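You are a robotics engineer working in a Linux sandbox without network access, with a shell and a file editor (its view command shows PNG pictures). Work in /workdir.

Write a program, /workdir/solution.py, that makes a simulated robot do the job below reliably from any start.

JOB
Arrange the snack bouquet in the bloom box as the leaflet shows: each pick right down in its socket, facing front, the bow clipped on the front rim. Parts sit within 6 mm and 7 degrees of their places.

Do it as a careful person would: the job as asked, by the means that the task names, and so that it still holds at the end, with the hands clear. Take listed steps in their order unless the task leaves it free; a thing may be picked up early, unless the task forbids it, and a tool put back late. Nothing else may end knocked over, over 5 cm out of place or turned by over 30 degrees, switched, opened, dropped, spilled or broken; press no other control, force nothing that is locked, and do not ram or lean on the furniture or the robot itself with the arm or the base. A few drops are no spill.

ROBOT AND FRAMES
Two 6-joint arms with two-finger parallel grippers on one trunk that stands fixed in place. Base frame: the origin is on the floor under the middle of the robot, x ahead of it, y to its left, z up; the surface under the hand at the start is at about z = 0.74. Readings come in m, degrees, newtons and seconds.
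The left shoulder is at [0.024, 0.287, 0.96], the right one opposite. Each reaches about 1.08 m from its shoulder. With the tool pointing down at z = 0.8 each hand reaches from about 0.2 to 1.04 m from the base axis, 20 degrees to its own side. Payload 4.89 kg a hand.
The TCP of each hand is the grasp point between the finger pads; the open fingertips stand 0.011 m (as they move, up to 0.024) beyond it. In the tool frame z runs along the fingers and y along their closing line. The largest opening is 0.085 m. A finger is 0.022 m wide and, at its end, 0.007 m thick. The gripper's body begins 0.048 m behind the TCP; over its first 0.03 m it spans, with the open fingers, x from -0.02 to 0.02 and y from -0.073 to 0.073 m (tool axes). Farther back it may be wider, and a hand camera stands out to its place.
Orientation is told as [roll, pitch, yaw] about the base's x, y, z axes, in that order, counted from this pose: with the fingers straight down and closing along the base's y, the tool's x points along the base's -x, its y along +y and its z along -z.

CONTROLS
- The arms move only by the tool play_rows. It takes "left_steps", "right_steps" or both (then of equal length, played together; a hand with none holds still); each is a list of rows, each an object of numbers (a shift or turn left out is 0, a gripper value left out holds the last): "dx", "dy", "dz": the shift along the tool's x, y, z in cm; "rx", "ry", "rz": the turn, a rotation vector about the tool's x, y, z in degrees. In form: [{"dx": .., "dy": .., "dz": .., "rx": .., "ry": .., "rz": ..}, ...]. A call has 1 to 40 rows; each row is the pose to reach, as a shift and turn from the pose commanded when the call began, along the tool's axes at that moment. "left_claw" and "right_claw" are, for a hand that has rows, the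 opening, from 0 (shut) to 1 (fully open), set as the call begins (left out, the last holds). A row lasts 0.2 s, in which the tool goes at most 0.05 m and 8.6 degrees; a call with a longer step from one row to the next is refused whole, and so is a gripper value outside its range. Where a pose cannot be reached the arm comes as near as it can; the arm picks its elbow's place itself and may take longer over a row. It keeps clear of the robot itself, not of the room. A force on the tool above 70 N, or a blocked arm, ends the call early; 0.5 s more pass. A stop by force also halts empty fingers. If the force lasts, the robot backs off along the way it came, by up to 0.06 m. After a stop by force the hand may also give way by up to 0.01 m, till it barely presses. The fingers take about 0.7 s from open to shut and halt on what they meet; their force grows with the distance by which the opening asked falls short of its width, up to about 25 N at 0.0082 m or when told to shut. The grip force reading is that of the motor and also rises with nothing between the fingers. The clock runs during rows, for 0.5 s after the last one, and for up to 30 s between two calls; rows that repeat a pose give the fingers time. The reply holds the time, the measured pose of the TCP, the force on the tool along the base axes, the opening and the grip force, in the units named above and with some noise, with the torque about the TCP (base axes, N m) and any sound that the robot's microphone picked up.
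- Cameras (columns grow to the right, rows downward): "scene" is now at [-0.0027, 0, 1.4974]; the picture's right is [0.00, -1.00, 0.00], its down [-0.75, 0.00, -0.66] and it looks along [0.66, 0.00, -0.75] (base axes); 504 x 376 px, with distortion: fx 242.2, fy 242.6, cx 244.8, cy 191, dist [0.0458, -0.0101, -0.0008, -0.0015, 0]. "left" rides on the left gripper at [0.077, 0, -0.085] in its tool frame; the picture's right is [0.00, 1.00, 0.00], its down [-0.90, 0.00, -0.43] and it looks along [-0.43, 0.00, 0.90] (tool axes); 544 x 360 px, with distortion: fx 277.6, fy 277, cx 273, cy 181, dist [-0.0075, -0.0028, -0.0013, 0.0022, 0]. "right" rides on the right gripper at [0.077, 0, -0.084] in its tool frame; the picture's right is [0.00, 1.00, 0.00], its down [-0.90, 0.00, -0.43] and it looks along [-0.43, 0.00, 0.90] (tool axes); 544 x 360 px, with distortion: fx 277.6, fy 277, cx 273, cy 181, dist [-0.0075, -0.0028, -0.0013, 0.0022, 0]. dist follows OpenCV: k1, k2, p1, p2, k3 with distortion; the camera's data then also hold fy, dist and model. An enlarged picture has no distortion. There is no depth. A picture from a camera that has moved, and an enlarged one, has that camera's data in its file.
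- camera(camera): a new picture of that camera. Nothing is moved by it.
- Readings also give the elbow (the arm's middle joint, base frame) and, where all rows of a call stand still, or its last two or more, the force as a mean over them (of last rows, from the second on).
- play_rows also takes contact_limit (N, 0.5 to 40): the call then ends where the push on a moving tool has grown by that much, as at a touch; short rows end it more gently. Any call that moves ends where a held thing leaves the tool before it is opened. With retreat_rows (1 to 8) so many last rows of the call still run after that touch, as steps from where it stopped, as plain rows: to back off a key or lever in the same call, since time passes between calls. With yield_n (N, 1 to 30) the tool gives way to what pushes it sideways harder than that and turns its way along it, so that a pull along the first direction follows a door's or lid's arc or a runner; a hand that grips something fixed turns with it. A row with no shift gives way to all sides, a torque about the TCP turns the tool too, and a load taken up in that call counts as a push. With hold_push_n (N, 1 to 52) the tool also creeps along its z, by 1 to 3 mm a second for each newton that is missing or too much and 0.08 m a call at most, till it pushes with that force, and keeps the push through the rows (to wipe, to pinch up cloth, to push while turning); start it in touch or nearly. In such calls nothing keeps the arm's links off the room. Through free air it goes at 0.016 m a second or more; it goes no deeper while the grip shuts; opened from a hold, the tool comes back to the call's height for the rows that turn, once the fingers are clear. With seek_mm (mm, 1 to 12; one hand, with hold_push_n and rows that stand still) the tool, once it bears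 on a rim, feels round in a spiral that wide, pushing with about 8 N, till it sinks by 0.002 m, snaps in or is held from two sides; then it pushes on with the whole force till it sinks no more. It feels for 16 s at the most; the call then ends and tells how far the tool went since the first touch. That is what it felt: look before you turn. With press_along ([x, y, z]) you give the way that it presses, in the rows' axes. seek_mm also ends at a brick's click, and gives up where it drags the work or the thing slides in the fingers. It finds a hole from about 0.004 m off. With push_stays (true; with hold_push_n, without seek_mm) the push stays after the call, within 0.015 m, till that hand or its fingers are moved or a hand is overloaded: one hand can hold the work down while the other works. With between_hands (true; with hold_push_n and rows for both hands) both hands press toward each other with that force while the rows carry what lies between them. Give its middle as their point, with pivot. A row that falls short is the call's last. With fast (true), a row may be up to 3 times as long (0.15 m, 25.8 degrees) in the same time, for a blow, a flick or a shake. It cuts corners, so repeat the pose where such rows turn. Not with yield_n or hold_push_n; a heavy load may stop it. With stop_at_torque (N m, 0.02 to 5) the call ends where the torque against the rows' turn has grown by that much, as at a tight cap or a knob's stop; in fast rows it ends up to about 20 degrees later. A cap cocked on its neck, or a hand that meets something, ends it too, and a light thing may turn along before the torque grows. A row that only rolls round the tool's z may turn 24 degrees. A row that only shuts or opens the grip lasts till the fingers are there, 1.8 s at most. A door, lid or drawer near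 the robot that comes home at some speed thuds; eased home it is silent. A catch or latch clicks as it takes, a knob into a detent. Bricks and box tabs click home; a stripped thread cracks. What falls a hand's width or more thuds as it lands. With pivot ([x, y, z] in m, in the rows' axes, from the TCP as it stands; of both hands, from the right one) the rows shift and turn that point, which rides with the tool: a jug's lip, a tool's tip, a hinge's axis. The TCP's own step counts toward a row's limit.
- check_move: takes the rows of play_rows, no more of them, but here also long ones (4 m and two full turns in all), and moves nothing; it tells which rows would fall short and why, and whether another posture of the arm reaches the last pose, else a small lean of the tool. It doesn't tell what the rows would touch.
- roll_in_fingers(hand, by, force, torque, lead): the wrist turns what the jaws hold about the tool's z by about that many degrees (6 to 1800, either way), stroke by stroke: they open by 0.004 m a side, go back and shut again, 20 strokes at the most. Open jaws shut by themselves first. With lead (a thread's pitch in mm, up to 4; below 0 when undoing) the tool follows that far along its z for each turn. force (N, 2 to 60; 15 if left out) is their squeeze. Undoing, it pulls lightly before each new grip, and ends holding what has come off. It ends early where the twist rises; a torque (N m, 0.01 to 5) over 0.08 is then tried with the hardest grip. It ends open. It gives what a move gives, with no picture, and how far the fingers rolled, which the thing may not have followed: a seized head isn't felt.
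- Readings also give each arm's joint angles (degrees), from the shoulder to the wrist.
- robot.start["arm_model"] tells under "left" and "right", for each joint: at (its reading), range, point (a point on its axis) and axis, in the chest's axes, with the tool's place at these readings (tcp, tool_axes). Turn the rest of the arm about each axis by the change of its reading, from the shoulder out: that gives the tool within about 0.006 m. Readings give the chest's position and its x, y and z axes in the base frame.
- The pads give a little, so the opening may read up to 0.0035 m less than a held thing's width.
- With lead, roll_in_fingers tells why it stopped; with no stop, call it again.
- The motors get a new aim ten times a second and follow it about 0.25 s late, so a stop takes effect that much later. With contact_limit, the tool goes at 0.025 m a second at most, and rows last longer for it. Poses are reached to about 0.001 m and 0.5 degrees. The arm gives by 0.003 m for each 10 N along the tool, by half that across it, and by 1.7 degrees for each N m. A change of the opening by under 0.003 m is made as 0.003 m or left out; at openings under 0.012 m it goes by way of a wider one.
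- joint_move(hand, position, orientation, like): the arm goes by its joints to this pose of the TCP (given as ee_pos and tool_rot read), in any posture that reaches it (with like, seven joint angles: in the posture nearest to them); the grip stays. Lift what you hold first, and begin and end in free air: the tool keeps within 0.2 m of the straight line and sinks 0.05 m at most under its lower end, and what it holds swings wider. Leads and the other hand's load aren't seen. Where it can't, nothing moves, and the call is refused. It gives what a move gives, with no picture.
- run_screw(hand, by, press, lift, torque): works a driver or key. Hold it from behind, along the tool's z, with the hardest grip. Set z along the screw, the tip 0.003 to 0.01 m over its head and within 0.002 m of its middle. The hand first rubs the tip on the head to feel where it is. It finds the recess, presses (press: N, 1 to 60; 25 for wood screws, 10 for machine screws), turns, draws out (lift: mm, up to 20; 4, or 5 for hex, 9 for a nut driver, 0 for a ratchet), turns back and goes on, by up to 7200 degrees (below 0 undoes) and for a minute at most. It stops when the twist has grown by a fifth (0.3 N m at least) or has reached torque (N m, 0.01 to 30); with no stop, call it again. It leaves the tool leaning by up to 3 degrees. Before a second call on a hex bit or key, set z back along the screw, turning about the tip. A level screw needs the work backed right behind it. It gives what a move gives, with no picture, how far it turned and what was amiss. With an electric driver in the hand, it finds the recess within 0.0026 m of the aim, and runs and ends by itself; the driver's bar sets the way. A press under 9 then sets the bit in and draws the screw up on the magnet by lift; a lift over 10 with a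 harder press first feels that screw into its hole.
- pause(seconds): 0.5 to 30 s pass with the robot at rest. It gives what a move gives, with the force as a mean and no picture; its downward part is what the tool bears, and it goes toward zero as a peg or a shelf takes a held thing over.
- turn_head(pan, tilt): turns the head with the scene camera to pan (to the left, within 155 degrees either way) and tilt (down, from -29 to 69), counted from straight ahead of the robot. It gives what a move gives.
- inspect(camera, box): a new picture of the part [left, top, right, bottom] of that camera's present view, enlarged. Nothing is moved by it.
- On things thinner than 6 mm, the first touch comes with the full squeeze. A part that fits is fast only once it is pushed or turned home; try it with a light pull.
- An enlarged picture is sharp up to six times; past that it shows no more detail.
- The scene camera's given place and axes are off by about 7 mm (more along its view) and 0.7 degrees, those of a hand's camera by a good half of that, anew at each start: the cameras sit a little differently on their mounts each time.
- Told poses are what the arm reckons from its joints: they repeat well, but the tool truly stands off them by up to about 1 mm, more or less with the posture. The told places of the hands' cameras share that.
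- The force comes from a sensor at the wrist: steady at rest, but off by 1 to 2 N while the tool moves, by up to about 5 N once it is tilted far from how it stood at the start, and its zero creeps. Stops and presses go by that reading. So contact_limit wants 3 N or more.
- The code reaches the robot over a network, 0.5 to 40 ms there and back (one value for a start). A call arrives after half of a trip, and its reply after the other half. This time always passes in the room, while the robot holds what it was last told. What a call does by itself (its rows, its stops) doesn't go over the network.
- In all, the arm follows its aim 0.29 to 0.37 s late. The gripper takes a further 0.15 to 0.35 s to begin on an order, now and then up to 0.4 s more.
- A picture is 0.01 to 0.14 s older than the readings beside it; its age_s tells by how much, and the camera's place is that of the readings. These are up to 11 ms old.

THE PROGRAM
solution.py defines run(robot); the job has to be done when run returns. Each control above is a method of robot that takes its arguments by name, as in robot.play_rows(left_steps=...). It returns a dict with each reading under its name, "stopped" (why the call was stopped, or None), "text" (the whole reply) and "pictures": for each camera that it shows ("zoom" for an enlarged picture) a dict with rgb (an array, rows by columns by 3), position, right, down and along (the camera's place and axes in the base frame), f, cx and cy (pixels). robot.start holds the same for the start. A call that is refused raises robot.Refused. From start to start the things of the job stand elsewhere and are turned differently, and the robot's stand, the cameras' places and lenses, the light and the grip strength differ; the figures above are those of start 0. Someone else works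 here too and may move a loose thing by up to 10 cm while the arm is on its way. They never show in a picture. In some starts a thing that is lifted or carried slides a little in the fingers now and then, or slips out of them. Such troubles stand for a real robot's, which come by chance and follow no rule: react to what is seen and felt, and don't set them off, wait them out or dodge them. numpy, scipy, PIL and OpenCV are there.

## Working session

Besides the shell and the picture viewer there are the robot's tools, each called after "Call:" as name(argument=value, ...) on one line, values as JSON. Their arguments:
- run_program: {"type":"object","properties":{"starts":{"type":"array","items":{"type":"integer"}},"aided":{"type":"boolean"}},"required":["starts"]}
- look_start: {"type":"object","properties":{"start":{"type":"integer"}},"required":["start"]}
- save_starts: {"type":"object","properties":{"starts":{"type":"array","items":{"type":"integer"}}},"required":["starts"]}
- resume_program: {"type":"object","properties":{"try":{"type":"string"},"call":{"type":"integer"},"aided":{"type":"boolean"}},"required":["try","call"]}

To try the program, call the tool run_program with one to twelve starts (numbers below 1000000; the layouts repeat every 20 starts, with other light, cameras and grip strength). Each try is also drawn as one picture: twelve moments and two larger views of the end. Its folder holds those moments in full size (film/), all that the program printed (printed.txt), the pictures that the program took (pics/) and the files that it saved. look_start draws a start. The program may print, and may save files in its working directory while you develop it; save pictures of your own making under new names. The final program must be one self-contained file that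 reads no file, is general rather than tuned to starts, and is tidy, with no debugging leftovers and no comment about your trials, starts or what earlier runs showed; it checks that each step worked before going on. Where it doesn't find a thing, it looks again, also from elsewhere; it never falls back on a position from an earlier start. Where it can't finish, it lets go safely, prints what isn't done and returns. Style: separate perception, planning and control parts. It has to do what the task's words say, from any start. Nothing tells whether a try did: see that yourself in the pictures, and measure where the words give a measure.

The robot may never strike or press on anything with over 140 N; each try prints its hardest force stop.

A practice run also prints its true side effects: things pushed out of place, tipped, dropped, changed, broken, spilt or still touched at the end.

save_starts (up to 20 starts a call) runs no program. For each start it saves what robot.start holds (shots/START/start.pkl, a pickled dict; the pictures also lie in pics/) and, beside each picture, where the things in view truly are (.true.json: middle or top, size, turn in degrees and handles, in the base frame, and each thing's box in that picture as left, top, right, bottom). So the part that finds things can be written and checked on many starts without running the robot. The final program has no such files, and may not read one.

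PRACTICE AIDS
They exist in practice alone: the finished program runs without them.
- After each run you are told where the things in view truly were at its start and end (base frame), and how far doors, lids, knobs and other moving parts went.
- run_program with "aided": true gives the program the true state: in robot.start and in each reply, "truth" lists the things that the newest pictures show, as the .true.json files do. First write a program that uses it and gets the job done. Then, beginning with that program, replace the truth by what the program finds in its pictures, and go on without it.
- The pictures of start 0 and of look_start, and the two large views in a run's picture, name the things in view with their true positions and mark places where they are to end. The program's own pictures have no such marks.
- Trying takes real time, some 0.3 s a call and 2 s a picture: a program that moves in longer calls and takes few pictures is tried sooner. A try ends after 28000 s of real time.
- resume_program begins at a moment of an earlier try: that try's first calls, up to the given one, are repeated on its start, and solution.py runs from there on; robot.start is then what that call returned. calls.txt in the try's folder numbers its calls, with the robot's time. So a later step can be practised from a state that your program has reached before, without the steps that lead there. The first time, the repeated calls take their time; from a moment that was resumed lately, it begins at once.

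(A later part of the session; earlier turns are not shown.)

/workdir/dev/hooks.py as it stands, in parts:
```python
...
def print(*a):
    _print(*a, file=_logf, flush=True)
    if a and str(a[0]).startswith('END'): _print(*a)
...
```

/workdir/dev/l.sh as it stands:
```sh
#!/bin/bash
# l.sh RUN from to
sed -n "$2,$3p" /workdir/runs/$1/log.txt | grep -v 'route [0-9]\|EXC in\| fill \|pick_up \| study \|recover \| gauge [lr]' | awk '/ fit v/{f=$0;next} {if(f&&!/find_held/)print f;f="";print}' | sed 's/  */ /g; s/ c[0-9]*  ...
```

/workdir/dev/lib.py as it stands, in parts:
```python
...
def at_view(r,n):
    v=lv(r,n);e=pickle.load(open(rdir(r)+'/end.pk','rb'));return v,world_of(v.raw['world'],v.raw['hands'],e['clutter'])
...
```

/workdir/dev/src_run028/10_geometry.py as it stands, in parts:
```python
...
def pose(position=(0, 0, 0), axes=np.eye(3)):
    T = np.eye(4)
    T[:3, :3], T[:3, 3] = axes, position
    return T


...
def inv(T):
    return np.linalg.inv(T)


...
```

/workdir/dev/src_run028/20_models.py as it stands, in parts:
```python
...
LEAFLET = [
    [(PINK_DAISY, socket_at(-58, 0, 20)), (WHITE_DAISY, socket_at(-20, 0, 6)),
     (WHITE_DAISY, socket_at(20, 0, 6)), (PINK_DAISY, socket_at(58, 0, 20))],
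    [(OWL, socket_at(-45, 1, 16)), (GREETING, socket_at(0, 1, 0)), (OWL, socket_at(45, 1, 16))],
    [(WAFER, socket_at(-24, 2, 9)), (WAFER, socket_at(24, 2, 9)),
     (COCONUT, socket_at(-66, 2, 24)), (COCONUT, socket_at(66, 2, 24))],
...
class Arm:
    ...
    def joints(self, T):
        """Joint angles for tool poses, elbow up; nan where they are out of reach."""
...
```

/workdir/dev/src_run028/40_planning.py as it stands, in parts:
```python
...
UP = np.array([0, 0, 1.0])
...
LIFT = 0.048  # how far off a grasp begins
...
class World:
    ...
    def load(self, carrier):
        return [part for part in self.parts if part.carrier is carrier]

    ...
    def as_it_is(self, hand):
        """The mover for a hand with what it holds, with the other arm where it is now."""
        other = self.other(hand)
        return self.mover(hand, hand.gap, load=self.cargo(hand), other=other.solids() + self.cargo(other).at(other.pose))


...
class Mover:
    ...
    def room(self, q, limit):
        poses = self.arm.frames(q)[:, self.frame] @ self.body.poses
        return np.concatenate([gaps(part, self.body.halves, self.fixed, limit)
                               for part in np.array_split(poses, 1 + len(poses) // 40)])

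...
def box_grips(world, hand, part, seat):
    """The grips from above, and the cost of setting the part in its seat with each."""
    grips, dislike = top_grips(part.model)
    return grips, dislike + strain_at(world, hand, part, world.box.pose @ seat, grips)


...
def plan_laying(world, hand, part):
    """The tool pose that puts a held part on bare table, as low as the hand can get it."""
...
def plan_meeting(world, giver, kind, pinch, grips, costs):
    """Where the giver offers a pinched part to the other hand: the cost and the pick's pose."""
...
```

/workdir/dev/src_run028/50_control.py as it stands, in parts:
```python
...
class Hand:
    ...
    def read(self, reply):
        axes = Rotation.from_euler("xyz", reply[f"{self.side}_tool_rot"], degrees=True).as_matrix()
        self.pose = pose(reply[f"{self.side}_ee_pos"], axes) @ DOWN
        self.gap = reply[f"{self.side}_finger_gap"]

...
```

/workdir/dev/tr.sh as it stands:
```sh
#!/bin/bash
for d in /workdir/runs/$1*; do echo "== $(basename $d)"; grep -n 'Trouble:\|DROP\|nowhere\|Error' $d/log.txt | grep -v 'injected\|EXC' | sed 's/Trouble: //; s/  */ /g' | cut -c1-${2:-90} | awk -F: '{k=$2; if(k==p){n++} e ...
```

Call:
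run_program(starts=[60,61,62,63,64,65,66,67,68,69,70,71], aided=true)

```text
start 60: the program ran to its end; ended at 1706 s after 701 calls; force stops 0; side effects: none; picture: runs/028_start60/film.png
truly, at the start (base frame, m): bloom box middle [0.691, -0.006, 0.774], turned 39.0 degrees; pink daisy pick middle [0.834, -0.244, 0.801], turned -31.0 degrees; white daisy pick middle [0.783, -0.143, 0.801], turned -31.0 degrees; white daisy pick middle [0.865, -0.192, 0.801], turned -31.0 degrees; pink daisy pick middle [0.814, -0.092, 0.801], turned -31.0 degrees; owl pick middle [0.848, -0.035, 0.828], turned -31.0 degrees; greeting pick middle [0.899, -0.136, 0.823], turned -31.0 degrees; owl pick middle [0.93, -0.085, 0.828], turned -31.0 degrees; coconut pick middle [0.422, 0.168, 0.837], turned -73.0 degrees; wafer pick middle [0.479, 0.186, 0.848], turned -73.0 degrees; wafer pick middle [0.507, 0.094, 0.848], turned -73.0 degrees; coconut pick middle [0.437, 0.039, 0.763], turned 55.0 degrees; money pick middle [0.54, 0.205, 0.874], turned -73.0 degrees; money pick middle [0.569, 0.113, 0.874], turned -73.0 degrees; money pick middle [0.597, 0.223, 0.874], turned -73.0 degrees; clip-on bow middle [0.752, -0.193, 0.786], turned -31.0 degrees
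truly, at the end (base frame, m): bloom box middle [0.688, -0.006, 0.774], turned 38.0 degrees; pink daisy pick middle [0.659, -0.087, 0.821], turned 42.0 degrees; white daisy pick middle [0.697, -0.056, 0.823], turned 42.0 degrees; white daisy pick middle [0.736, -0.026, 0.823], turned 38.0 degrees; pink daisy pick middle [0.774, 0.005, 0.821], turned 40.0 degrees; owl pick middle [0.646, -0.056, 0.848], turned 39.0 degrees; greeting pick middle [0.697, -0.016, 0.845], turned 39.0 degrees; coconut pick middle [0.606, -0.061, 0.852], turned 38.0 degrees; wafer pick middle [0.653, -0.023, 0.869], turned 38.0 degrees; wafer pick middle [0.714, 0.024, 0.869], turned 37.0 degrees; coconut pick middle [0.761, 0.062, 0.852], turned 39.0 degrees; money pick middle [0.599, -0.027, 0.89], turned 36.0 degrees; money pick middle [0.729, 0.076, 0.89], turned 39.0 degrees; money pick middle [0.664, 0.025, 0.896], turned 37.0 degrees; clip-on bow middle [0.726, -0.053, 0.795], turned 38.0 degrees; door lever middle [0.644, 0.872, 1.021], turned to -0.0 degrees (shut 0.0, open 40.0)
truly, parts that move: door lever turns from 0 (shut) to 40 (open) degrees: -0 at the start, -0 to -0 on the way, -0 at the end
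END [] cpu 50

start 61: the program ran to its end; ended at 1610 s after 669 calls; force stops 0; side effects: none; picture: runs/028_start61/film.png
truly, at the start (base frame, m): bloom box middle [0.611, 0.036, 0.774], turned -59.0 degrees; pink daisy pick middle [0.463, -0.254, 0.801], turned -122.0 degrees; white daisy pick middle [0.565, -0.205, 0.801], turned -122.0 degrees; white daisy pick middle [0.537, -0.293, 0.762], turned 19.0 degrees; pink daisy pick middle [0.615, -0.237, 0.801], turned -122.0 degrees; owl pick middle [0.671, -0.272, 0.828], turned -122.0 degrees; greeting pick middle [0.569, -0.321, 0.823], turned -122.0 degrees; owl pick middle [0.619, -0.353, 0.828], turned -122.0 degrees; coconut pick middle [0.566, 0.335, 0.837], turned -91.0 degrees; wafer pick middle [0.626, 0.335, 0.848], turned -91.0 degrees; wafer pick middle [0.625, 0.239, 0.848], turned -91.0 degrees; coconut pick middle [0.565, 0.239, 0.837], turned -91.0 degrees; money pick middle [0.69, 0.334, 0.874], turned -91.0 degrees; money pick middle [0.689, 0.238, 0.874], turned -91.0 degrees; money pick middle [0.75, 0.334, 0.874], turned -91.0 degrees; clip-on bow middle [0.515, -0.173, 0.786], turned -122.0 degrees
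truly, at the end (base frame, m): bloom box middle [0.61, 0.037, 0.774], turned -59.0 degrees; pink daisy pick middle [0.533, 0.077, 0.821], turned -56.0 degrees; white daisy pick middle [0.559, 0.035, 0.823], turned -56.0 degrees; white daisy pick middle [0.584, -0.007, 0.823], turned -59.0 degrees; pink daisy pick middle [0.609, -0.049, 0.821], turned -63.0 degrees; owl pick middle [0.632, -0.025, 0.847], turned -59.0 degrees; greeting pick middle [0.599, 0.03, 0.845], turned -59.0 degrees; owl pick middle [0.565, 0.086, 0.847], turned -59.0 degrees; coconut pick middle [0.566, 0.127, 0.852], turned -60.0 degrees; wafer pick middle [0.597, 0.074, 0.869], turned -60.0 degrees; wafer pick middle [0.636, 0.008, 0.869], turned -60.0 degrees; coconut pick middle [0.668, -0.044, 0.852], turned -59.0 degrees; money pick middle [0.6, 0.128, 0.89], turned -59.0 degrees; money pick middle [0.643, 0.057, 0.896], turned -60.0 degrees; money pick middle [0.685, -0.014, 0.89], turned -60.0 degrees; clip-on bow middle [0.558, 0.006, 0.795], turned -59.0 degrees
END [] cpu 56

start 62: the program ran to its end; ended at 1953 s after 797 calls; force stops 0; side effects: none; picture: runs/028_start62/film.png
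truly, at the start (base frame, m): bloom box middle [0.561, -0.045, 0.774], turned -62.0 degrees; pink daisy pick middle [0.545, -0.305, 0.801], turned -104.0 degrees; white daisy pick middle [0.627, -0.227, 0.801], turned -104.0 degrees; white daisy pick middle [0.629, -0.319, 0.762], turned 17.0 degrees; pink daisy pick middle [0.677, -0.231, 0.762], turned 158.0 degrees; owl pick middle [0.749, -0.259, 0.828], turned -104.0 degrees; greeting pick middle [0.667, -0.337, 0.823], turned -104.0 degrees; owl pick middle [0.725, -0.352, 0.828], turned -104.0 degrees; coconut pick middle [0.43, 0.214, 0.837], turned -86.0 degrees; wafer pick middle [0.489, 0.218, 0.848], turned -86.0 degrees; wafer pick middle [0.495, 0.122, 0.848], turned -86.0 degrees; coconut pick middle [0.435, 0.119, 0.837], turned -86.0 degrees; money pick middle [0.553, 0.222, 0.874], turned -86.0 degrees; money pick middle [0.559, 0.126, 0.874], turned -86.0 degrees; money pick middle [0.613, 0.226, 0.874], turned -86.0 degrees; clip-on bow middle [0.571, -0.212, 0.786], turned -104.0 degrees
truly, at the end (base frame, m): bloom box middle [0.56, -0.043, 0.774], turned -62.0 degrees; pink daisy pick middle [0.485, 0.001, 0.821], turned -65.0 degrees; white daisy pick middle [0.508, -0.042, 0.823], turned -66.0 degrees; white daisy pick middle [0.532, -0.086, 0.823], turned -63.0 degrees; pink daisy pick middle [0.555, -0.129, 0.821], turned -62.0 degrees; owl pick middle [0.579, -0.106, 0.848], turned -63.0 degrees; greeting pick middle [0.549, -0.049, 0.845], turned -62.0 degrees; owl pick middle [0.518, 0.008, 0.847], turned -62.0 degrees; coconut pick middle [0.52, 0.048, 0.852], turned -61.0 degrees; wafer pick middle [0.549, -0.005, 0.869], turned -60.0 degrees; wafer pick middle [0.585, -0.073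, 0.869], turned -61.0 degrees; coconut pick middle [0.614, -0.127, 0.852], turned -60.0 degrees; money pick middle [0.594, -0.025, 0.896], turned -62.0 degrees; money pick middle [0.555, 0.048, 0.89], turned -60.0 degrees; money pick middle [0.633, -0.098, 0.89], turned -61.0 degrees; clip-on bow middle [0.506, -0.072, 0.794], turned -62.0 degrees
END [] cpu 73

start 63: the program ran to its end; ended at 2163 s after 894 calls; force stops 0; side effects: none; picture: runs/028_start63/film.png
truly, at the start (base frame, m): bloom box middle [0.668, -0.049, 0.774], turned -117.0 degrees; pink daisy pick middle [0.584, -0.402, 0.801], turned -98.0 degrees; white daisy pick middle [0.657, -0.316, 0.801], turned -98.0 degrees; white daisy pick middle [0.644, -0.411, 0.801], turned -98.0 degrees; pink daisy pick middle [0.71, -0.335, 0.762], turned -124.0 degrees; owl pick middle [0.782, -0.333, 0.828], turned -98.0 degrees; greeting pick middle [0.709, -0.42, 0.823], turned -98.0 degrees; owl pick middle [0.768, -0.428, 0.828], turned -98.0 degrees; coconut pick middle [0.538, 0.271, 0.757], turned 147.0 degrees; wafer pick middle [0.574, 0.226, 0.848], turned -86.0 degrees; wafer pick middle [0.58, 0.13, 0.848], turned -86.0 degrees; coconut pick middle [0.521, 0.126, 0.837], turned -86.0 degrees; money pick middle [0.638, 0.23, 0.874], turned -86.0 degrees; money pick middle [0.644, 0.134, 0.874], turned -86.0 degrees; money pick middle [0.698, 0.234, 0.874], turned -86.0 degrees; clip-on bow middle [0.599, -0.307, 0.786], turned -98.0 degrees
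truly, at the end (base frame, m): bloom box middle [0.667, -0.048, 0.774], turned -117.0 degrees; pink daisy pick middle [0.659, 0.038, 0.821], turned -117.0 degrees; white daisy pick middle [0.637, -0.005, 0.823], turned -121.0 degrees; white daisy pick middle [0.615, -0.05, 0.823], turned -119.0 degrees; pink daisy pick middle [0.593, -0.093, 0.821], turned -118.0 degrees; owl pick middle [0.626, -0.1, 0.848], turned -116.0 degrees; greeting pick middle [0.655, -0.042, 0.845], turned -117.0 degrees; owl pick middle [0.684, 0.016, 0.847], turned -116.0 degrees; coconut pick middle [0.629, -0.14, 0.852], turned -118.0 degrees; wafer pick middle [0.691, -0.016, 0.869], turned -117.0 degrees; wafer pick middle [0.656, -0.086, 0.869], turned -116.0 degrees; coconut pick middle [0.718, 0.038, 0.852], turned -118.0 degrees; money pick middle [0.738, 0.009, 0.89], turned -116.0 degrees; money pick middle [0.701, -0.065, 0.896], turned -117.0 degrees; money pick middle [0.664, -0.139, 0.89], turned -117.0 degrees; clip-on bow middle [0.612, -0.022, 0.794], turned -117.0 degrees
END [] cpu 77

start 64: the program ran to its end; ended at 1897 s after 781 calls; force stops 0; side effects: none; picture: runs/028_start64/film.png
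truly, at the start (base frame, m): bloom box middle [0.746, 0.079, 0.774], turned -84.0 degrees; pink daisy pick middle [0.608, -0.233, 0.801], turned -90.0 degrees; white daisy pick middle [0.668, -0.137, 0.801], turned -90.0 degrees; white daisy pick middle [0.668, -0.233, 0.801], turned -90.0 degrees; pink daisy pick middle [0.717, -0.159, 0.762], turned -146.0 degrees; owl pick middle [0.794, -0.138, 0.828], turned -90.0 degrees; greeting pick middle [0.734, -0.234, 0.823], turned -90.0 degrees; owl pick middle [0.793, -0.234, 0.828], turned -90.0 degrees; coconut pick middle [0.546, 0.381, 0.837], turned -96.0 degrees; wafer pick middle [0.605, 0.375, 0.848], turned -96.0 degrees; wafer pick middle [0.596, 0.28, 0.848], turned -96.0 degrees; coconut pick middle [0.537, 0.286, 0.837], turned -96.0 degrees; money pick middle [0.669, 0.369, 0.874], turned -96.0 degrees; money pick middle [0.66, 0.273, 0.874], turned -96.0 degrees; money pick middle [0.729, 0.363, 0.874], turned -96.0 degrees; clip-on bow middle [0.609, -0.137, 0.786], turned -90.0 degrees
truly, at the end (base frame, m): bloom box middle [0.745, 0.079, 0.774], turned -84.0 degrees; pink daisy pick middle [0.693, 0.148, 0.821], turned -86.0 degrees; white daisy pick middle [0.698, 0.099, 0.823], turned -84.0 degrees; white daisy pick middle [0.703, 0.05, 0.823], turned -87.0 degrees; pink daisy pick middle [0.708, 0.001, 0.821], turned -84.0 degrees; owl pick middle [0.739, 0.013, 0.847], turned -84.0 degrees; greeting pick middle [0.732, 0.078, 0.845], turned -85.0 degrees; owl pick middle [0.725, 0.142, 0.847], turned -85.0 degrees; coconut pick middle [0.743, 0.178, 0.852], turned -85.0 degrees; wafer pick middle [0.749, 0.118, 0.869], turned -86.0 degrees; wafer pick middle [0.757, 0.042, 0.869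], turned -85.0 degrees; coconut pick middle [0.763, -0.019, 0.852], turned -85.0 degrees; money pick middle [0.775, 0.165, 0.89], turned -85.0 degrees; money pick middle [0.783, 0.082, 0.896], turned -85.0 degrees; money pick middle [0.792, 0.001, 0.89], turned -84.0 degrees; clip-on bow middle [0.685, 0.073, 0.794], turned -84.0 degrees
END [] cpu 70

start 65: the program ran to its end; ended at 1594 s after 668 calls; force stops 0; side effects: none; picture: runs/028_start65/film.png
truly, at the start (base frame, m): bloom box middle [0.53, -0.045, 0.774], turned -155.0 degrees; pink daisy pick middle [0.516, -0.292, 0.801], turned -97.0 degrees; white daisy pick middle [0.587, -0.203, 0.801], turned -97.0 degrees; white daisy pick middle [0.576, -0.298, 0.801], turned -97.0 degrees; pink daisy pick middle [0.647, -0.21, 0.801], turned -97.0 degrees; owl pick middle [0.712, -0.217, 0.828], turned -97.0 degrees; greeting pick middle [0.641, -0.306, 0.823], turned -97.0 degrees; owl pick middle [0.701, -0.313, 0.828], turned -97.0 degrees; coconut pick middle [0.455, 0.25, 0.837], turned -95.0 degrees; wafer pick middle [0.514, 0.245, 0.848], turned -95.0 degrees; wafer pick middle [0.506, 0.15, 0.848], turned -95.0 degrees; coconut pick middle [0.447, 0.154, 0.837], turned -95.0 degrees; money pick middle [0.578, 0.24, 0.874], turned -95.0 degrees; money pick middle [0.57, 0.144, 0.874], turned -95.0 degrees; money pick middle [0.638, 0.235, 0.874], turned -95.0 degrees; clip-on bow middle [0.529, -0.196, 0.786], turned -97.0 degrees
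truly, at the end (base frame, m): bloom box middle [0.528, -0.048, 0.774], turned -155.0 degrees; pink daisy pick middle [0.575, 0.024, 0.821], turned -151.0 degrees; white daisy pick middle [0.531, 0.003, 0.823], turned -156.0 degrees; white daisy pick middle [0.486, -0.018, 0.823], turned -152.0 degrees; pink daisy pick middle [0.442, -0.039, 0.821], turned -152.0 degrees; owl pick middle [0.464, -0.064, 0.847], turned -154.0 degrees; greeting pick middle [0.523, -0.036, 0.845], turned -154.0 degrees; owl pick middle [0.581, -0.008, 0.847], turned -154.0 degrees; coconut pick middle [0.622, -0.013, 0.852], turned -156.0 degrees; wafer pick middle [0.567, -0.038, 0.869], turned -155.0 degrees; wafer pick middle [0.497, -0.072, 0.869], turned -155.0 degrees; coconut pick middle [0.442, -0.098, 0.852], turned -154.0 degrees; money pick middle [0.619, -0.047, 0.89], turned -156.0 degrees; money pick middle [0.545, -0.083, 0.896], turned -156.0 degrees; money pick middle [0.47, -0.119, 0.89], turned -155.0 degrees; clip-on bow middle [0.504, 0.008, 0.795], turned -154.0 degrees
END [] cpu 41

start 66: the program ran to its end; ended at 1793 s after 759 calls; force stops 0; side effects: none; picture: runs/028_start66/film.png
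truly, at the start (base frame, m): bloom box middle [0.655, -0.036, 0.774], turned -16.0 degrees; pink daisy pick middle [0.604, -0.315, 0.749], turned -144.0 degrees; white daisy pick middle [0.669, -0.199, 0.801], turned -78.0 degrees; white daisy pick middle [0.688, -0.293, 0.801], turned -78.0 degrees; pink daisy pick middle [0.728, -0.187, 0.801], turned -78.0 degrees; owl pick middle [0.792, -0.173, 0.828], turned -78.0 degrees; greeting pick middle [0.753, -0.279, 0.823], turned -78.0 degrees; owl pick middle [0.811, -0.267, 0.828], turned -78.0 degrees; coconut pick middle [0.461, 0.229, 0.837], turned -60.0 degrees; wafer pick middle [0.513, 0.259, 0.848], turned -60.0 degrees; wafer pick middle [0.561, 0.176, 0.848], turned -60.0 degrees; coconut pick middle [0.509, 0.146, 0.837], turned -60.0 degrees; money pick middle [0.568, 0.291, 0.874], turned -60.0 degrees; money pick middle [0.616, 0.207, 0.874], turned -60.0 degrees; money pick middle [0.62, 0.321, 0.874], turned -60.0 degrees; clip-on bow middle [0.611, -0.211, 0.786], turned -78.0 degrees
truly, at the end (base frame, m): bloom box middle [0.654, -0.036, 0.774], turned -17.0 degrees; pink daisy pick middle [0.711, -0.1, 0.821], turned -19.0 degrees; white daisy pick middle [0.616, -0.072, 0.826], turned -17.0 degrees; white daisy pick middle [0.664, -0.086, 0.824], turned -17.0 degrees; pink daisy pick middle [0.569, -0.058, 0.824], turned -17.0 degrees; owl pick middle [0.712, -0.067, 0.848], turned -15.0 degrees; greeting pick middle [0.649, -0.049, 0.845], turned -17.0 degrees; owl pick middle [0.587, -0.03, 0.847], turned -17.0 degrees; coconut pick middle [0.561, 0.0, 0.852], turned -16.0 degrees; wafer pick middle [0.619, -0.017, 0.869], turned -17.0 degrees; wafer pick middle [0.693, -0.039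, 0.87], turned -17.0 degrees; coconut pick middle [0.751, -0.057, 0.852], turned -17.0 degrees; money pick middle [0.585, 0.025, 0.89], turned -18.0 degrees; money pick middle [0.744, -0.023, 0.89], turned -17.0 degrees; money pick middle [0.665, 0.001, 0.896], turned -16.0 degrees; clip-on bow middle [0.636, -0.094, 0.794], turned -17.0 degrees
END [] cpu 58

start 67: the program ran to its end; ended at 1726 s after 718 calls; force stops 0; side effects: none; picture: runs/028_start67/film.png
truly, at the start (base frame, m): bloom box middle [0.625, 0.085, 0.774], turned -76.0 degrees; pink daisy pick middle [0.458, -0.212, 0.801], turned -104.0 degrees; white daisy pick middle [0.531, -0.135, 0.762], turned 0.0 degrees; white daisy pick middle [0.517, -0.227, 0.801], turned -104.0 degrees; pink daisy pick middle [0.596, -0.138, 0.762], turned 122.0 degrees; owl pick middle [0.662, -0.165, 0.828], turned -104.0 degrees; greeting pick middle [0.58, -0.243, 0.823], turned -104.0 degrees; owl pick middle [0.638, -0.258, 0.828], turned -104.0 degrees; coconut pick middle [0.538, 0.357, 0.837], turned -94.0 degrees; wafer pick middle [0.597, 0.352, 0.848], turned -94.0 degrees; wafer pick middle [0.59, 0.257, 0.848], turned -94.0 degrees; coconut pick middle [0.53, 0.261, 0.837], turned -94.0 degrees; money pick middle [0.661, 0.347, 0.874], turned -94.0 degrees; money pick middle [0.654, 0.252, 0.874], turned -94.0 degrees; money pick middle [0.721, 0.343, 0.874], turned -94.0 degrees; clip-on bow middle [0.483, -0.12, 0.786], turned -104.0 degrees
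truly, at the end (base frame, m): bloom box middle [0.625, 0.085, 0.774], turned -77.0 degrees; pink daisy pick middle [0.564, 0.146, 0.821], turned -74.0 degrees; white daisy pick middle [0.586, 0.05, 0.823], turned -73.0 degrees; white daisy pick middle [0.575, 0.099, 0.823], turned -81.0 degrees; pink daisy pick middle [0.598, 0.003, 0.821], turned -77.0 degrees; owl pick middle [0.627, 0.019, 0.847], turned -76.0 degrees; greeting pick middle [0.612, 0.082, 0.845], turned -77.0 degrees; owl pick middle [0.597, 0.145, 0.847], turned -75.0 degrees; coconut pick middle [0.655, -0.009, 0.852], turned -77.0 degrees; wafer pick middle [0.624, 0.125, 0.869], turned -77.0 degrees; wafer pick middle [0.641, 0.05, 0.869], turned -79.0 degrees; coconut pick middle [0.609, 0.184, 0.852], turned -74.0 degrees; money pick middle [0.662, 0.094, 0.896], turned -78.0 degrees; money pick middle [0.643, 0.175, 0.89], turned -77.0 degrees; money pick middle [0.681, 0.014, 0.89], turned -76.0 degrees; clip-on bow middle [0.565, 0.071, 0.794], turned -77.0 degrees
END [] cpu 66

start 68: the program ran to its end; ended at 1647 s after 695 calls; force stops 0; side effects: none; picture: runs/028_start68/film.png
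truly, at the start (base frame, m): bloom box middle [0.608, -0.002, 0.774], turned -122.0 degrees; pink daisy pick middle [0.559, -0.347, 0.801], turned -76.0 degrees; white daisy pick middle [0.594, -0.24, 0.801], turned -76.0 degrees; white daisy pick middle [0.618, -0.333, 0.801], turned -76.0 degrees; pink daisy pick middle [0.653, -0.225, 0.801], turned -76.0 degrees; owl pick middle [0.717, -0.21, 0.828], turned -76.0 degrees; greeting pick middle [0.681, -0.317, 0.823], turned -76.0 degrees; owl pick middle [0.74, -0.303, 0.828], turned -76.0 degrees; coconut pick middle [0.484, 0.298, 0.753], turned 58.0 degrees; wafer pick middle [0.61, 0.294, 0.848], turned -74.0 degrees; wafer pick middle [0.637, 0.201, 0.848], turned -74.0 degrees; coconut pick middle [0.58, 0.185, 0.837], turned -74.0 degrees; money pick middle [0.672, 0.311, 0.874], turned -74.0 degrees; money pick middle [0.699, 0.219, 0.874], turned -74.0 degrees; money pick middle [0.729, 0.328, 0.874], turned -74.0 degrees; clip-on bow middle [0.538, -0.254, 0.786], turned -76.0 degrees
truly, at the end (base frame, m): bloom box middle [0.609, -0.004, 0.774], turned -122.0 degrees; pink daisy pick middle [0.608, 0.083, 0.821], turned -123.0 degrees; white daisy pick middle [0.583, 0.041, 0.823], turned -123.0 degrees; white daisy pick middle [0.557, -0.001, 0.824], turned -122.0 degrees; pink daisy pick middle [0.531, -0.042, 0.821], turned -123.0 degrees; owl pick middle [0.631, 0.059, 0.847], turned -120.0 degrees; greeting pick middle [0.597, 0.004, 0.845], turned -120.0 degrees; owl pick middle [0.563, -0.052, 0.847], turned -121.0 degrees; coconut pick middle [0.563, -0.092, 0.852], turned -120.0 degrees; wafer pick middle [0.635, 0.026, 0.869], turned -123.0 degrees; wafer pick middle [0.595,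 -0.04, 0.869], turned -122.0 degrees; coconut pick middle [0.667, 0.078, 0.852], turned -123.0 degrees; money pick middle [0.685, 0.047, 0.89], turned -122.0 degrees; money pick middle [0.641, -0.024, 0.896], turned -122.0 degrees; money pick middle [0.598, -0.094, 0.89], turned -122.0 degrees; clip-on bow middle [0.557, 0.029, 0.795], turned -122.0 degrees
END [] cpu 49

start 69: the program ran to its end; ended at 1954 s after 776 calls; force stops 0; side effects: none; picture: runs/028_start69/film.png
truly, at the start (base frame, m): bloom box middle [0.692, -0.078, 0.774], turned -137.0 degrees; pink daisy pick middle [0.529, -0.372, 0.762], turned 102.0 degrees; white daisy pick middle [0.593, -0.303, 0.801], turned -100.0 degrees; white daisy pick middle [0.577, -0.397, 0.801], turned -100.0 degrees; pink daisy pick middle [0.631, -0.316, 0.762], turned 167.0 degrees; owl pick middle [0.717, -0.324, 0.828], turned -100.0 degrees; greeting pick middle [0.641, -0.409, 0.823], turned -100.0 degrees; owl pick middle [0.7, -0.419, 0.828], turned -100.0 degrees; coconut pick middle [0.587, 0.211, 0.754], turned 42.0 degrees; wafer pick middle [0.703, 0.202, 0.848], turned -97.0 degrees; wafer pick middle [0.691, 0.106, 0.848], turned -97.0 degrees; coconut pick middle [0.632, 0.114, 0.837], turned -97.0 degrees; money pick middle [0.766, 0.194, 0.874], turned -97.0 degrees; money pick middle [0.755, 0.099, 0.874], turned -97.0 degrees; money pick middle [0.826, 0.187, 0.874], turned -97.0 degrees; clip-on bow middle [0.536, -0.292, 0.786], turned -100.0 degrees
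truly, at the end (base frame, m): bloom box middle [0.692, -0.08, 0.774], turned -136.0 degrees; pink daisy pick middle [0.714, 0.004, 0.821], turned -136.0 degrees; white daisy pick middle [0.678, -0.03, 0.823], turned -138.0 degrees; white daisy pick middle [0.642, -0.064, 0.823], turned -134.0 degrees; pink daisy pick middle [0.607, -0.098, 0.821], turned -138.0 degrees; owl pick middle [0.635, -0.115, 0.847], turned -137.0 degrees; greeting pick middle [0.682, -0.07, 0.845], turned -136.0 degrees; owl pick middle [0.729, -0.025, 0.847], turned -137.0 degrees; coconut pick middle [0.625, -0.154, 0.852], turned -136.0 degrees; wafer pick middle [0.725, -0.059, 0.869], turned -135.0 degrees; wafer pick middle [0.669, -0.112, 0.869], turned -137.0 degrees; coconut pick middle [0.769, -0.017, 0.852], turned -137.0 degrees; money pick middle [0.718, -0.107, 0.896], turned -138.0 degrees; money pick middle [0.778, -0.051, 0.89], turned -137.0 degrees; money pick middle [0.658, -0.165, 0.89], turned -137.0 degrees; clip-on bow middle [0.65, -0.035, 0.794], turned -136.0 degrees
END [] cpu 77

start 70: the program ran to its end; ended at 1724 s after 689 calls; force stops 0; side effects: none; picture: runs/028_start70/film.png
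truly, at the start (base frame, m): bloom box middle [0.542, 0.105, 0.774], turned 43.0 degrees; pink daisy pick middle [0.48, -0.282, 0.762], turned 2.0 degrees; white daisy pick middle [0.516, -0.181, 0.801], turned -88.0 degrees; white daisy pick middle [0.52, -0.277, 0.801], turned -88.0 degrees; pink daisy pick middle [0.576, -0.178, 0.801], turned -88.0 degrees; owl pick middle [0.642, -0.176, 0.828], turned -88.0 degrees; greeting pick middle [0.586, -0.274, 0.823], turned -88.0 degrees; owl pick middle [0.646, -0.272, 0.828], turned -88.0 degrees; coconut pick middle [0.521, 0.383, 0.837], turned -93.0 degrees; wafer pick middle [0.581, 0.38, 0.848], turned -93.0 degrees; wafer pick middle [0.576, 0.285, 0.848], turned -93.0 degrees; coconut pick middle [0.517, 0.287, 0.837], turned -93.0 degrees; money pick middle [0.645, 0.377, 0.874], turned -93.0 degrees; money pick middle [0.64, 0.282, 0.874], turned -93.0 degrees; money pick middle [0.705, 0.375, 0.874], turned -93.0 degrees; clip-on bow middle [0.458, -0.183, 0.786], turned -88.0 degrees
truly, at the end (base frame, m): bloom box middle [0.54, 0.106, 0.774], turned 42.0 degrees; pink daisy pick middle [0.625, 0.122, 0.821], turned 42.0 degrees; white daisy pick middle [0.553, 0.056, 0.823], turned 43.0 degrees; white daisy pick middle [0.589, 0.089, 0.823], turned 45.0 degrees; pink daisy pick middle [0.517, 0.023, 0.821], turned 44.0 degrees; owl pick middle [0.597, 0.14, 0.847], turned 42.0 degrees; greeting pick middle [0.549, 0.096, 0.845], turned 43.0 degrees; owl pick middle [0.501, 0.052, 0.847], turned 43.0 degrees; coconut pick middle [0.461, 0.045, 0.852], turned 42.0 degrees; wafer pick middle [0.506, 0.086, 0.869], turned 40.0 degrees; wafer pick middle [0.564, 0.138, 0.869], turned 43.0 degrees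; coconut pick middle [0.608, 0.179, 0.852], turned 42.0 degrees; money pick middle [0.453, 0.08, 0.89], turned 42.0 degrees; money pick middle [0.514, 0.135, 0.896], turned 42.0 degrees; money pick middle [0.575, 0.191, 0.89], turned 40.0 degrees; clip-on bow middle [0.584, 0.063, 0.795], turned 42.0 degrees
END [] cpu 65

start 71: the program ran to its end; ended at 1877 s after 762 calls; force stops 0; side effects: none; picture: runs/028_start71/film.png
truly, at the start (base frame, m): bloom box middle [0.604, -0.064, 0.774], turned -38.0 degrees; pink daisy pick middle [0.568, -0.462, 0.801], turned -64.0 degrees; white daisy pick middle [0.575, -0.351, 0.771], turned -46.0 degrees; white daisy pick middle [0.622, -0.436, 0.801], turned -64.0 degrees; pink daisy pick middle [0.633, -0.323, 0.801], turned -64.0 degrees; owl pick middle [0.692, -0.294, 0.828], turned -64.0 degrees; greeting pick middle [0.681, -0.406, 0.823], turned -64.0 degrees; owl pick middle [0.734, -0.38, 0.828], turned -64.0 degrees; coconut pick middle [0.573, 0.222, 0.837], turned -99.0 degrees; wafer pick middle [0.632, 0.213, 0.848], turned -99.0 degrees; wafer pick middle [0.617, 0.118, 0.848], turned -99.0 degrees; coconut pick middle [0.558, 0.127, 0.837], turned -99.0 degrees; money pick middle [0.695, 0.203, 0.874], turned -99.0 degrees; money pick middle [0.68, 0.108, 0.874], turned -99.0 degrees; money pick middle [0.754, 0.193, 0.874], turned -99.0 degrees; clip-on bow middle [0.526, -0.376, 0.786], turned -64.0 degrees
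truly, at the end (base frame, m): bloom box middle [0.601, -0.062, 0.774], turned -39.0 degrees; pink daisy pick middle [0.514, -0.052, 0.821], turned -41.0 degrees; white daisy pick middle [0.591, -0.113, 0.823], turned -42.0 degrees; white daisy pick middle [0.553, -0.082, 0.823], turned -37.0 degrees; pink daisy pick middle [0.63, -0.143, 0.821], turned -42.0 degrees; owl pick middle [0.541, -0.032, 0.847], turned -37.0 degrees; greeting pick middle [0.592, -0.073, 0.845], turned -38.0 degrees; owl pick middle [0.643, -0.113, 0.847], turned -35.0 degrees; coconut pick middle [0.528, 0.006, 0.852], turned -40.0 degrees; wafer pick middle [0.575, -0.032, 0.869], turned -39.0 degrees; wafer pick middle [0.636, -0.081, 0.869], turned -38.0 degrees; coconut pick middle [0.683, -0.118, 0.852], turned -37.0 degrees; money pick middle [0.56, 0.019, 0.89], turned -42.0 degrees; money pick middle [0.625, -0.032, 0.896], turned -40.0 degrees; money pick middle [0.689, -0.084, 0.89], turned -40.0 degrees; clip-on bow middle [0.564, -0.111, 0.794], turned -38.0 degrees
END [] cpu 61
```

```bash
cd /workdir; dev/tr.sh 028; ls runs/028_start66 | grep -v '^v[0-9]'; dev/l.sh 028_start66 1 110 | grep -v "fit v\|find_" | sed -n 8,60p
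```

```text
== 028_start60
254:the fingers did not close on the coconut.
== 028_start61
70:the fingers did not close on the white daisy.
== 028_start62
71:the fingers did not close on the white daisy.
80:the fingers did not close on the pink daisy.
418:the bow sits too much askew in the fingers to be pushed on. x2
== 028_start63
27:stopped in row 14 (right hand): the held thing left the tool; the commanded pose is now
104:the fingers did not close on the pink daisy.
168:stopped in row 9 (right hand): the held thing left the tool; the commanded pose is now
301:the wafer has slid in the fingers. x2
348:the fingers did not close on the coconut.
410:the coconut did not go into its seat.
== 028_start64
94:the fingers did not close on the pink daisy.
117:the pink daisy has slid too far in the fingers.
123:no way to pass the pink daisy from hand to hand.
127:the left hand did not get where it was sent. x3
141:no way to pass the pink daisy from hand to hand. x2
151:the left hand did not get where it was sent. x3
165:no way to pass the pink daisy from hand to hand. x2
175:the left hand did not get where it was sent. x3
189:no way to pass the pink daisy from hand to hand. x2
199:the left hand did not get where it was sent. x6
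230:no way to pass the pink daisy from hand to hand. x2
== 028_start65
== 028_start66
28:the fingers did not close on the pink daisy.
161:the owl did not go into its seat.
347:the money did not go into its seat.
== 028_start67
49:the fingers did not close on the white daisy.
79:the fingers did not close on the pink daisy.
291:no room to put the coconut in as it is held.
== 028_start68
200:the wafer has slid in the fingers.
249:the fingers did not close on the coconut.
== 028_start69
28:the fingers did not close on the pink daisy. x2
289:the fingers did not close on the coconut.
== 028_start70
28:the fingers did not close on the pink daisy.
== 028_start71
49:the fingers did not close on the white daisy.
240:stopped in row 12 (left hand): the held thing left the tool; the commanded pose is now
324:the coconut has slid in the fingers.
calls.txt
end.pk
film
film.png
log.txt
pics
printed.txt
solution.py
 144 closed right 0.0 17.3 [-0.3, -0.6, 0.1]
 152 lose pink daisy
Trouble: the fingers did not close on the pink daisy.
 152 take right pink daisy
 172 closed right 8.1 21.2 [1.1, 0.2, 0.0]
 175 set_in right pink daisy
 198 gauge moved [1.52 0.44 0.84] [0.3 0.38 0.03] gap 8.1
 218 force [-0.5 -1.8 0.8]
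 225 force [ 0.4 -0.7 6.8]
 229 touch, left [-8.08 0.24 10.78] F [0.8, -1.3, 1.6] gap 0.0081
 232 touch, left [-7.28 0.17 9.87] F [0.5, -1.4, 2.4] gap 0.0081
 237 take right white daisy
 260 closed right 8.1 21.8 [0.4, 0.2, 0.4]
 263 set_in right white daisy
 285 gauge moved [ 2.76 -0.39 0.67] [0.33 0.25 0.67] gap 8.1
 306 force [-0.1 0.3 -0.3]
 313 force [ 1.1 -0.3 3.9]
 317 touch, left [ 0.88 -0.27 14.1 ] F [3.2, -0.5, 1.9] gap 0.0081
 320 touch, left [ 0.89 -0.52 12.29] F [1.7, -0.2, -0.6] gap 0.0081
 325 take right white daisy
 342 closed right 8.1 21.6 [0.5, 0.4, -0.5]
 345 set_in right white daisy
 366 gauge moved [1.88 0.01 0.23] [0.07 0.26 0.99] gap 8.1
 389 force [ 0.5 -0.4 -0.6]
 396 force [-0.4 0.2 1.2]
 401 touch, left [ 1.04 0.11 10.14] F [1.1, -0.2, 0.3] gap 0.0081
 406 hunt pink daisy
 459 plan_rescue pink daisy -> (right <[-1. 19. 20.] -154> 0.008 0.015) 
 459 pinch pink daisy right
 467 presence v56-56 pink daisy -> 1.000 
 472 touch, left [-0.39 -0.55 2.22] F [-0.1, 0.0, -0.4] gap 0.0153
 475 closed right 3.9 18.6 [0.0, -0.5, -0.5]
 479 hand_over right pink daisy
```

```bash
cd /workdir && dev/l.sh 028_start64 94 142 | grep -v "find_loose"; echo ...; dev/l.sh 028_start64 215 275| grep -v "find_loose\|fit v" ; echo; dev/l.sh 028_start62 400 470 | grep -v "fit v\|force" | head -40
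```

```text
Trouble: the fingers did not close on the pink daisy.
 402 hunt pink daisy
 445 fit v50-52 -> Fit([ 740.8 -196.11 769.29] -145.9 sh 0.85 n 258) 
 465 fit v53-55 -> Fit([ 740.88 -195.84 769.47] -145.9 sh 0.83 n 266) 
 465 plan_rescue pink daisy -> (left <[-2. 12. 27.] 97> 0.008 0.022) 
 465 pinch pink daisy left
 487 presence v56-56 pink daisy -> 1.000 
 495 closed left 3.5 34.9 [-0.7, -0.3, 0.1]
 499 hand_over left pink daisy
 530 find_held v57-59 pink daisy -> <[544. 36. 846.] 8> 
 530 gauge moved [-1.15 -4.35 -1.56] [-4.04 1.12 7.76] gap 3.5
Trouble: the pink daisy has slid too far in the fingers.
 532 closed left 3.5 35.0 [-0.8, -0.6, 0.6]
 532 hand_over left pink daisy
Trouble: no way to pass the pink daisy from hand to hand.
 534 closed left 3.5 34.9 [-1.1, -0.5, 0.4]
 534 lay_down left pink daisy
Trouble: the left hand did not get where it was sent.
 541 closed left 3.5 34.8 [0.5, 0.0, -0.2]
 541 lay_down left pink daisy
Trouble: the left hand did not get where it was sent.
 543 closed left 3.5 34.7 [0.7, 0.1, 0.2]
 543 lay_down left pink daisy
Trouble: the left hand did not get where it was sent.
 546 closed left 3.5 34.8 [0.4, 0.3, -0.1]
 546 hand_over left pink daisy
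Trouble: no way to pass the pink daisy from hand to hand.
 547 closed left 3.5 34.5 [0.4, 0.2, 0.1]
...
Trouble: the left hand did not get where it was sent.
 583 closed left 3.5 35.2 [0.4, 0.2, -0.2]
 583 lay_down left pink daisy
Trouble: the left hand did not get where it was sent.
 586 closed left 3.5 34.5 [0.4, 0.1, -0.1]
 586 audit 
 594 presence v60-62 white daisy -> 0.924 
 594 presence v60-62 pink daisy -> 0.925 
 594 presence v60-62 white daisy -> 1.000 
 594 hand_over left pink daisy
Trouble: no way to pass the pink daisy from hand to hand.
 596 closed left 3.5 34.7 [0.7, -0.3, -0.2]
 596 hand_over left pink daisy
Trouble: no way to pass the pink daisy from hand to hand.
 598 closed left 3.5 34.3 [0.7, -0.5, -0.3]
 598 lay_down left pink daisy
 605 touch, left [-1.49 -0.25 2.81] F [0.6, -0.4, 0.2] gap 0.0035
 605 lose pink daisy
 610 hunt pink daisy
 668 plan_rescue pink daisy -> (right <[-0. 15. 32.] -87> 0.008 0.022) 
 668 pinch pink daisy right
 689 presence v72-72 pink daisy -> 1.000 
 697 closed right 3.5 34.5 [-0.1, 0.0, 0.0]
 701 hand_over right pink daisy
 728 find_held v73-75 pink daisy -> <[545. 15. 859.] -180> 
 728 gauge moved [ 0.08 -0.75 -2.19] [-1.68 0.46 -0.09] gap 3.5
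 746 closed left 10.4 37.9 [-6.1, 2.6, 1.3]
 757 set_in left pink daisy
 772 find_held v76-78 pink daisy -> <[547. 1. 799.] 179> 
 772 gauge moved [ 0.71 -1.83 -0.21] [ 0.18 -0.47 -1.2 ] gap 7.5
 793 force [ 0.2 -0.1 0. ]

 1660 find_on_post -> <[ 577. -213. 800.] -105> 
 1673 closed left 53.6 42.8 [-0.1, -3.7, -2.2]
 1676 set_in left bow
 1696 find_held v157-159 bow -> <[ 439. -280. 911.] -151> 
 1696 gauge moved [0.53 0.88 0.41] [ 0.35 -3.05 -0.95] gap 53.6
Trouble: the bow sits too much askew in the fingers to be pushed on.
 1698 closed left 53.6 42.7 [-0.1, -2.8, -0.9]
 1698 set_in left bow
 1722 find_held v160-162 bow -> <[ 475. -210. 910.] -151> 
 1722 gauge moved [-0.21 0.54 0.08] [-0.72 0.04 -0.58] gap 53.6
Trouble: the bow sits too much askew in the fingers to be pushed on.
 1724 closed left 53.6 42.9 [0.0, -3.1, -0.8]
 1724 lay_down left bow
 1733 lose bow
 1738 hunt bow
 1761 find_on_rim v163-165 -> (<[504. -25. 827.] -87> 0.000) 
 1761 find_bow v163-165 -> (<[ 447. -259. 751.] -150> 0.476) 
 1779 find_on_rim v166-168 -> (<[490. -29. 808.] -62> 0.000) 
 1779 find_bow v166-168 -> (<[ 448. -260. 752.] -148> 0.551) 
 1796 find_on_rim v169-171 -> (<[490. -29. 808.] -62> 0.000) 
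 1796 find_bow v169-171 -> (<[ 448. -260. 752.] -149> 0.556) 
 1796 take right bow
 1810 closed right 56.800000000000004 41.5 [1.3, 0.5, 1.5]
 1813 set_in right bow
 1833 find_held v172-174 bow -> <[ 441. -175. 841.] -34> 
 1833 gauge moved [0.65 0.53 1.49] [ 2.2 -0.77 -4.11] gap 56.800000000000004
```

```bash
cd /workdir; grep -n "lay_down left" runs/028_start64/log.txt | head -2; head -c 300 runs/028_start64/calls.txt; echo; sed -n 222,232p runs/028_start64/calls.txt | cut -c1-260; cat > /tmp/a.py <<'EOF'
exec(open('/workdir/dev/lib.py').read())
v,W=at_view('028_start64',59);h=W.hands[0];part=W.load(h)[0];_,W2=at_view('028_start64',60);part.local=W2.load(W2.hands[0])[0].local
print('other',W.hands[1].pose[:3,3],W.hands[1].arm.joints(W.hands[1].pose))
T=plan_laying(W,h,part);G=pose(UP*LIFT)@T
print(G,h.arm.joints(G),h.arm.joints(h.pose),'\nreached',W2.hands[0].pose,h.arm.joints(W2.hands[0].pose))
print(W.as_it_is(h).room(h.arm.joints(np.array([G,W2.hands[0].pose])),.1))
seat=[s for k,s in LEAFLET[0] if not any(p.local is s for p in W.parts)][0]
g,c=box_grips(W,W.hands[1],part,seat);print(c, part.local)
print(plan_meeting(W,h,part.model,inv(part.local),g,c)[0])
EOF
python3 /tmp/a.py
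```

```text
125:  534 c220  lay_down left pink daisy
129:  541 c223  lay_down left pink daisy
1 3.1 s play_rows
2 6.8 s play_rows
3 7.8 s turn_head
4 7.9 s inspect
5 10.4 s turn_head
6 10.5 s inspect
7 16.0 s play_rows
8 16.0 s inspect
9 17.6 s play_rows
10 17.7 s inspect
11 19.4 s play_rows
12 19.4 s inspect
13 25.3 s play_rows
14 29.2 s play_rows
15 29.2 s inspect
16 30.7 s play_rows
17 30
222 539.3 s play_rows
223 540.7 s play_rows
224 541.8 s play_rows
225 543.3 s play_rows
226 544.4 s play_rows
227 545.8 s play_rows
228 547.4 s play_rows
229 549.0 s play_rows
230 550.1 s play_rows
231 551.5 s play_rows
232 552.6 s play_rows
other [0.62 0.05 1.02] [  27.26   57.4    18.72   48.68   84.22 -169.4 ]
[[ 0.02  1.    0.    0.55]
 [ 0.83 -0.02  0.56  0.08]
 [ 0.56 -0.01 -0.83  0.82]
 [ 0.    0.    0.    1.  ]] [ 33.19  38.54  89.45 107.85 118.08 -53.16] [ 15.43  21.48 117.25 154.14  63.51 -65.49] 
reached [[ 0.02  1.    0.    0.55]
 [ 0.83 -0.02  0.56  0.08]
 [ 0.56 -0.01 -0.83  0.82]
 [ 0.    0.    0.    1.  ]] [ 32.76  37.87  90.27 108.44 118.05 -53.76]
[0.01 0.01]
[1.52 1.52 1.01 1.01 0.62 0.62 0.34 0.34 0.16 0.16 0.09 0.09 0.12 0.12 0.26 0.26 0.49 0.49 0.83 0.83 1.27 1.27 1.8  1.8  2.42 2.42] [[ 0.02  0.56 -0.83  0.02]
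 [ 1.   -0.01  0.02 -0.  ]
 [ 0.   -0.83 -0.56  0.03]
 [ 0.    0.    0.    1.  ]]
inf
```

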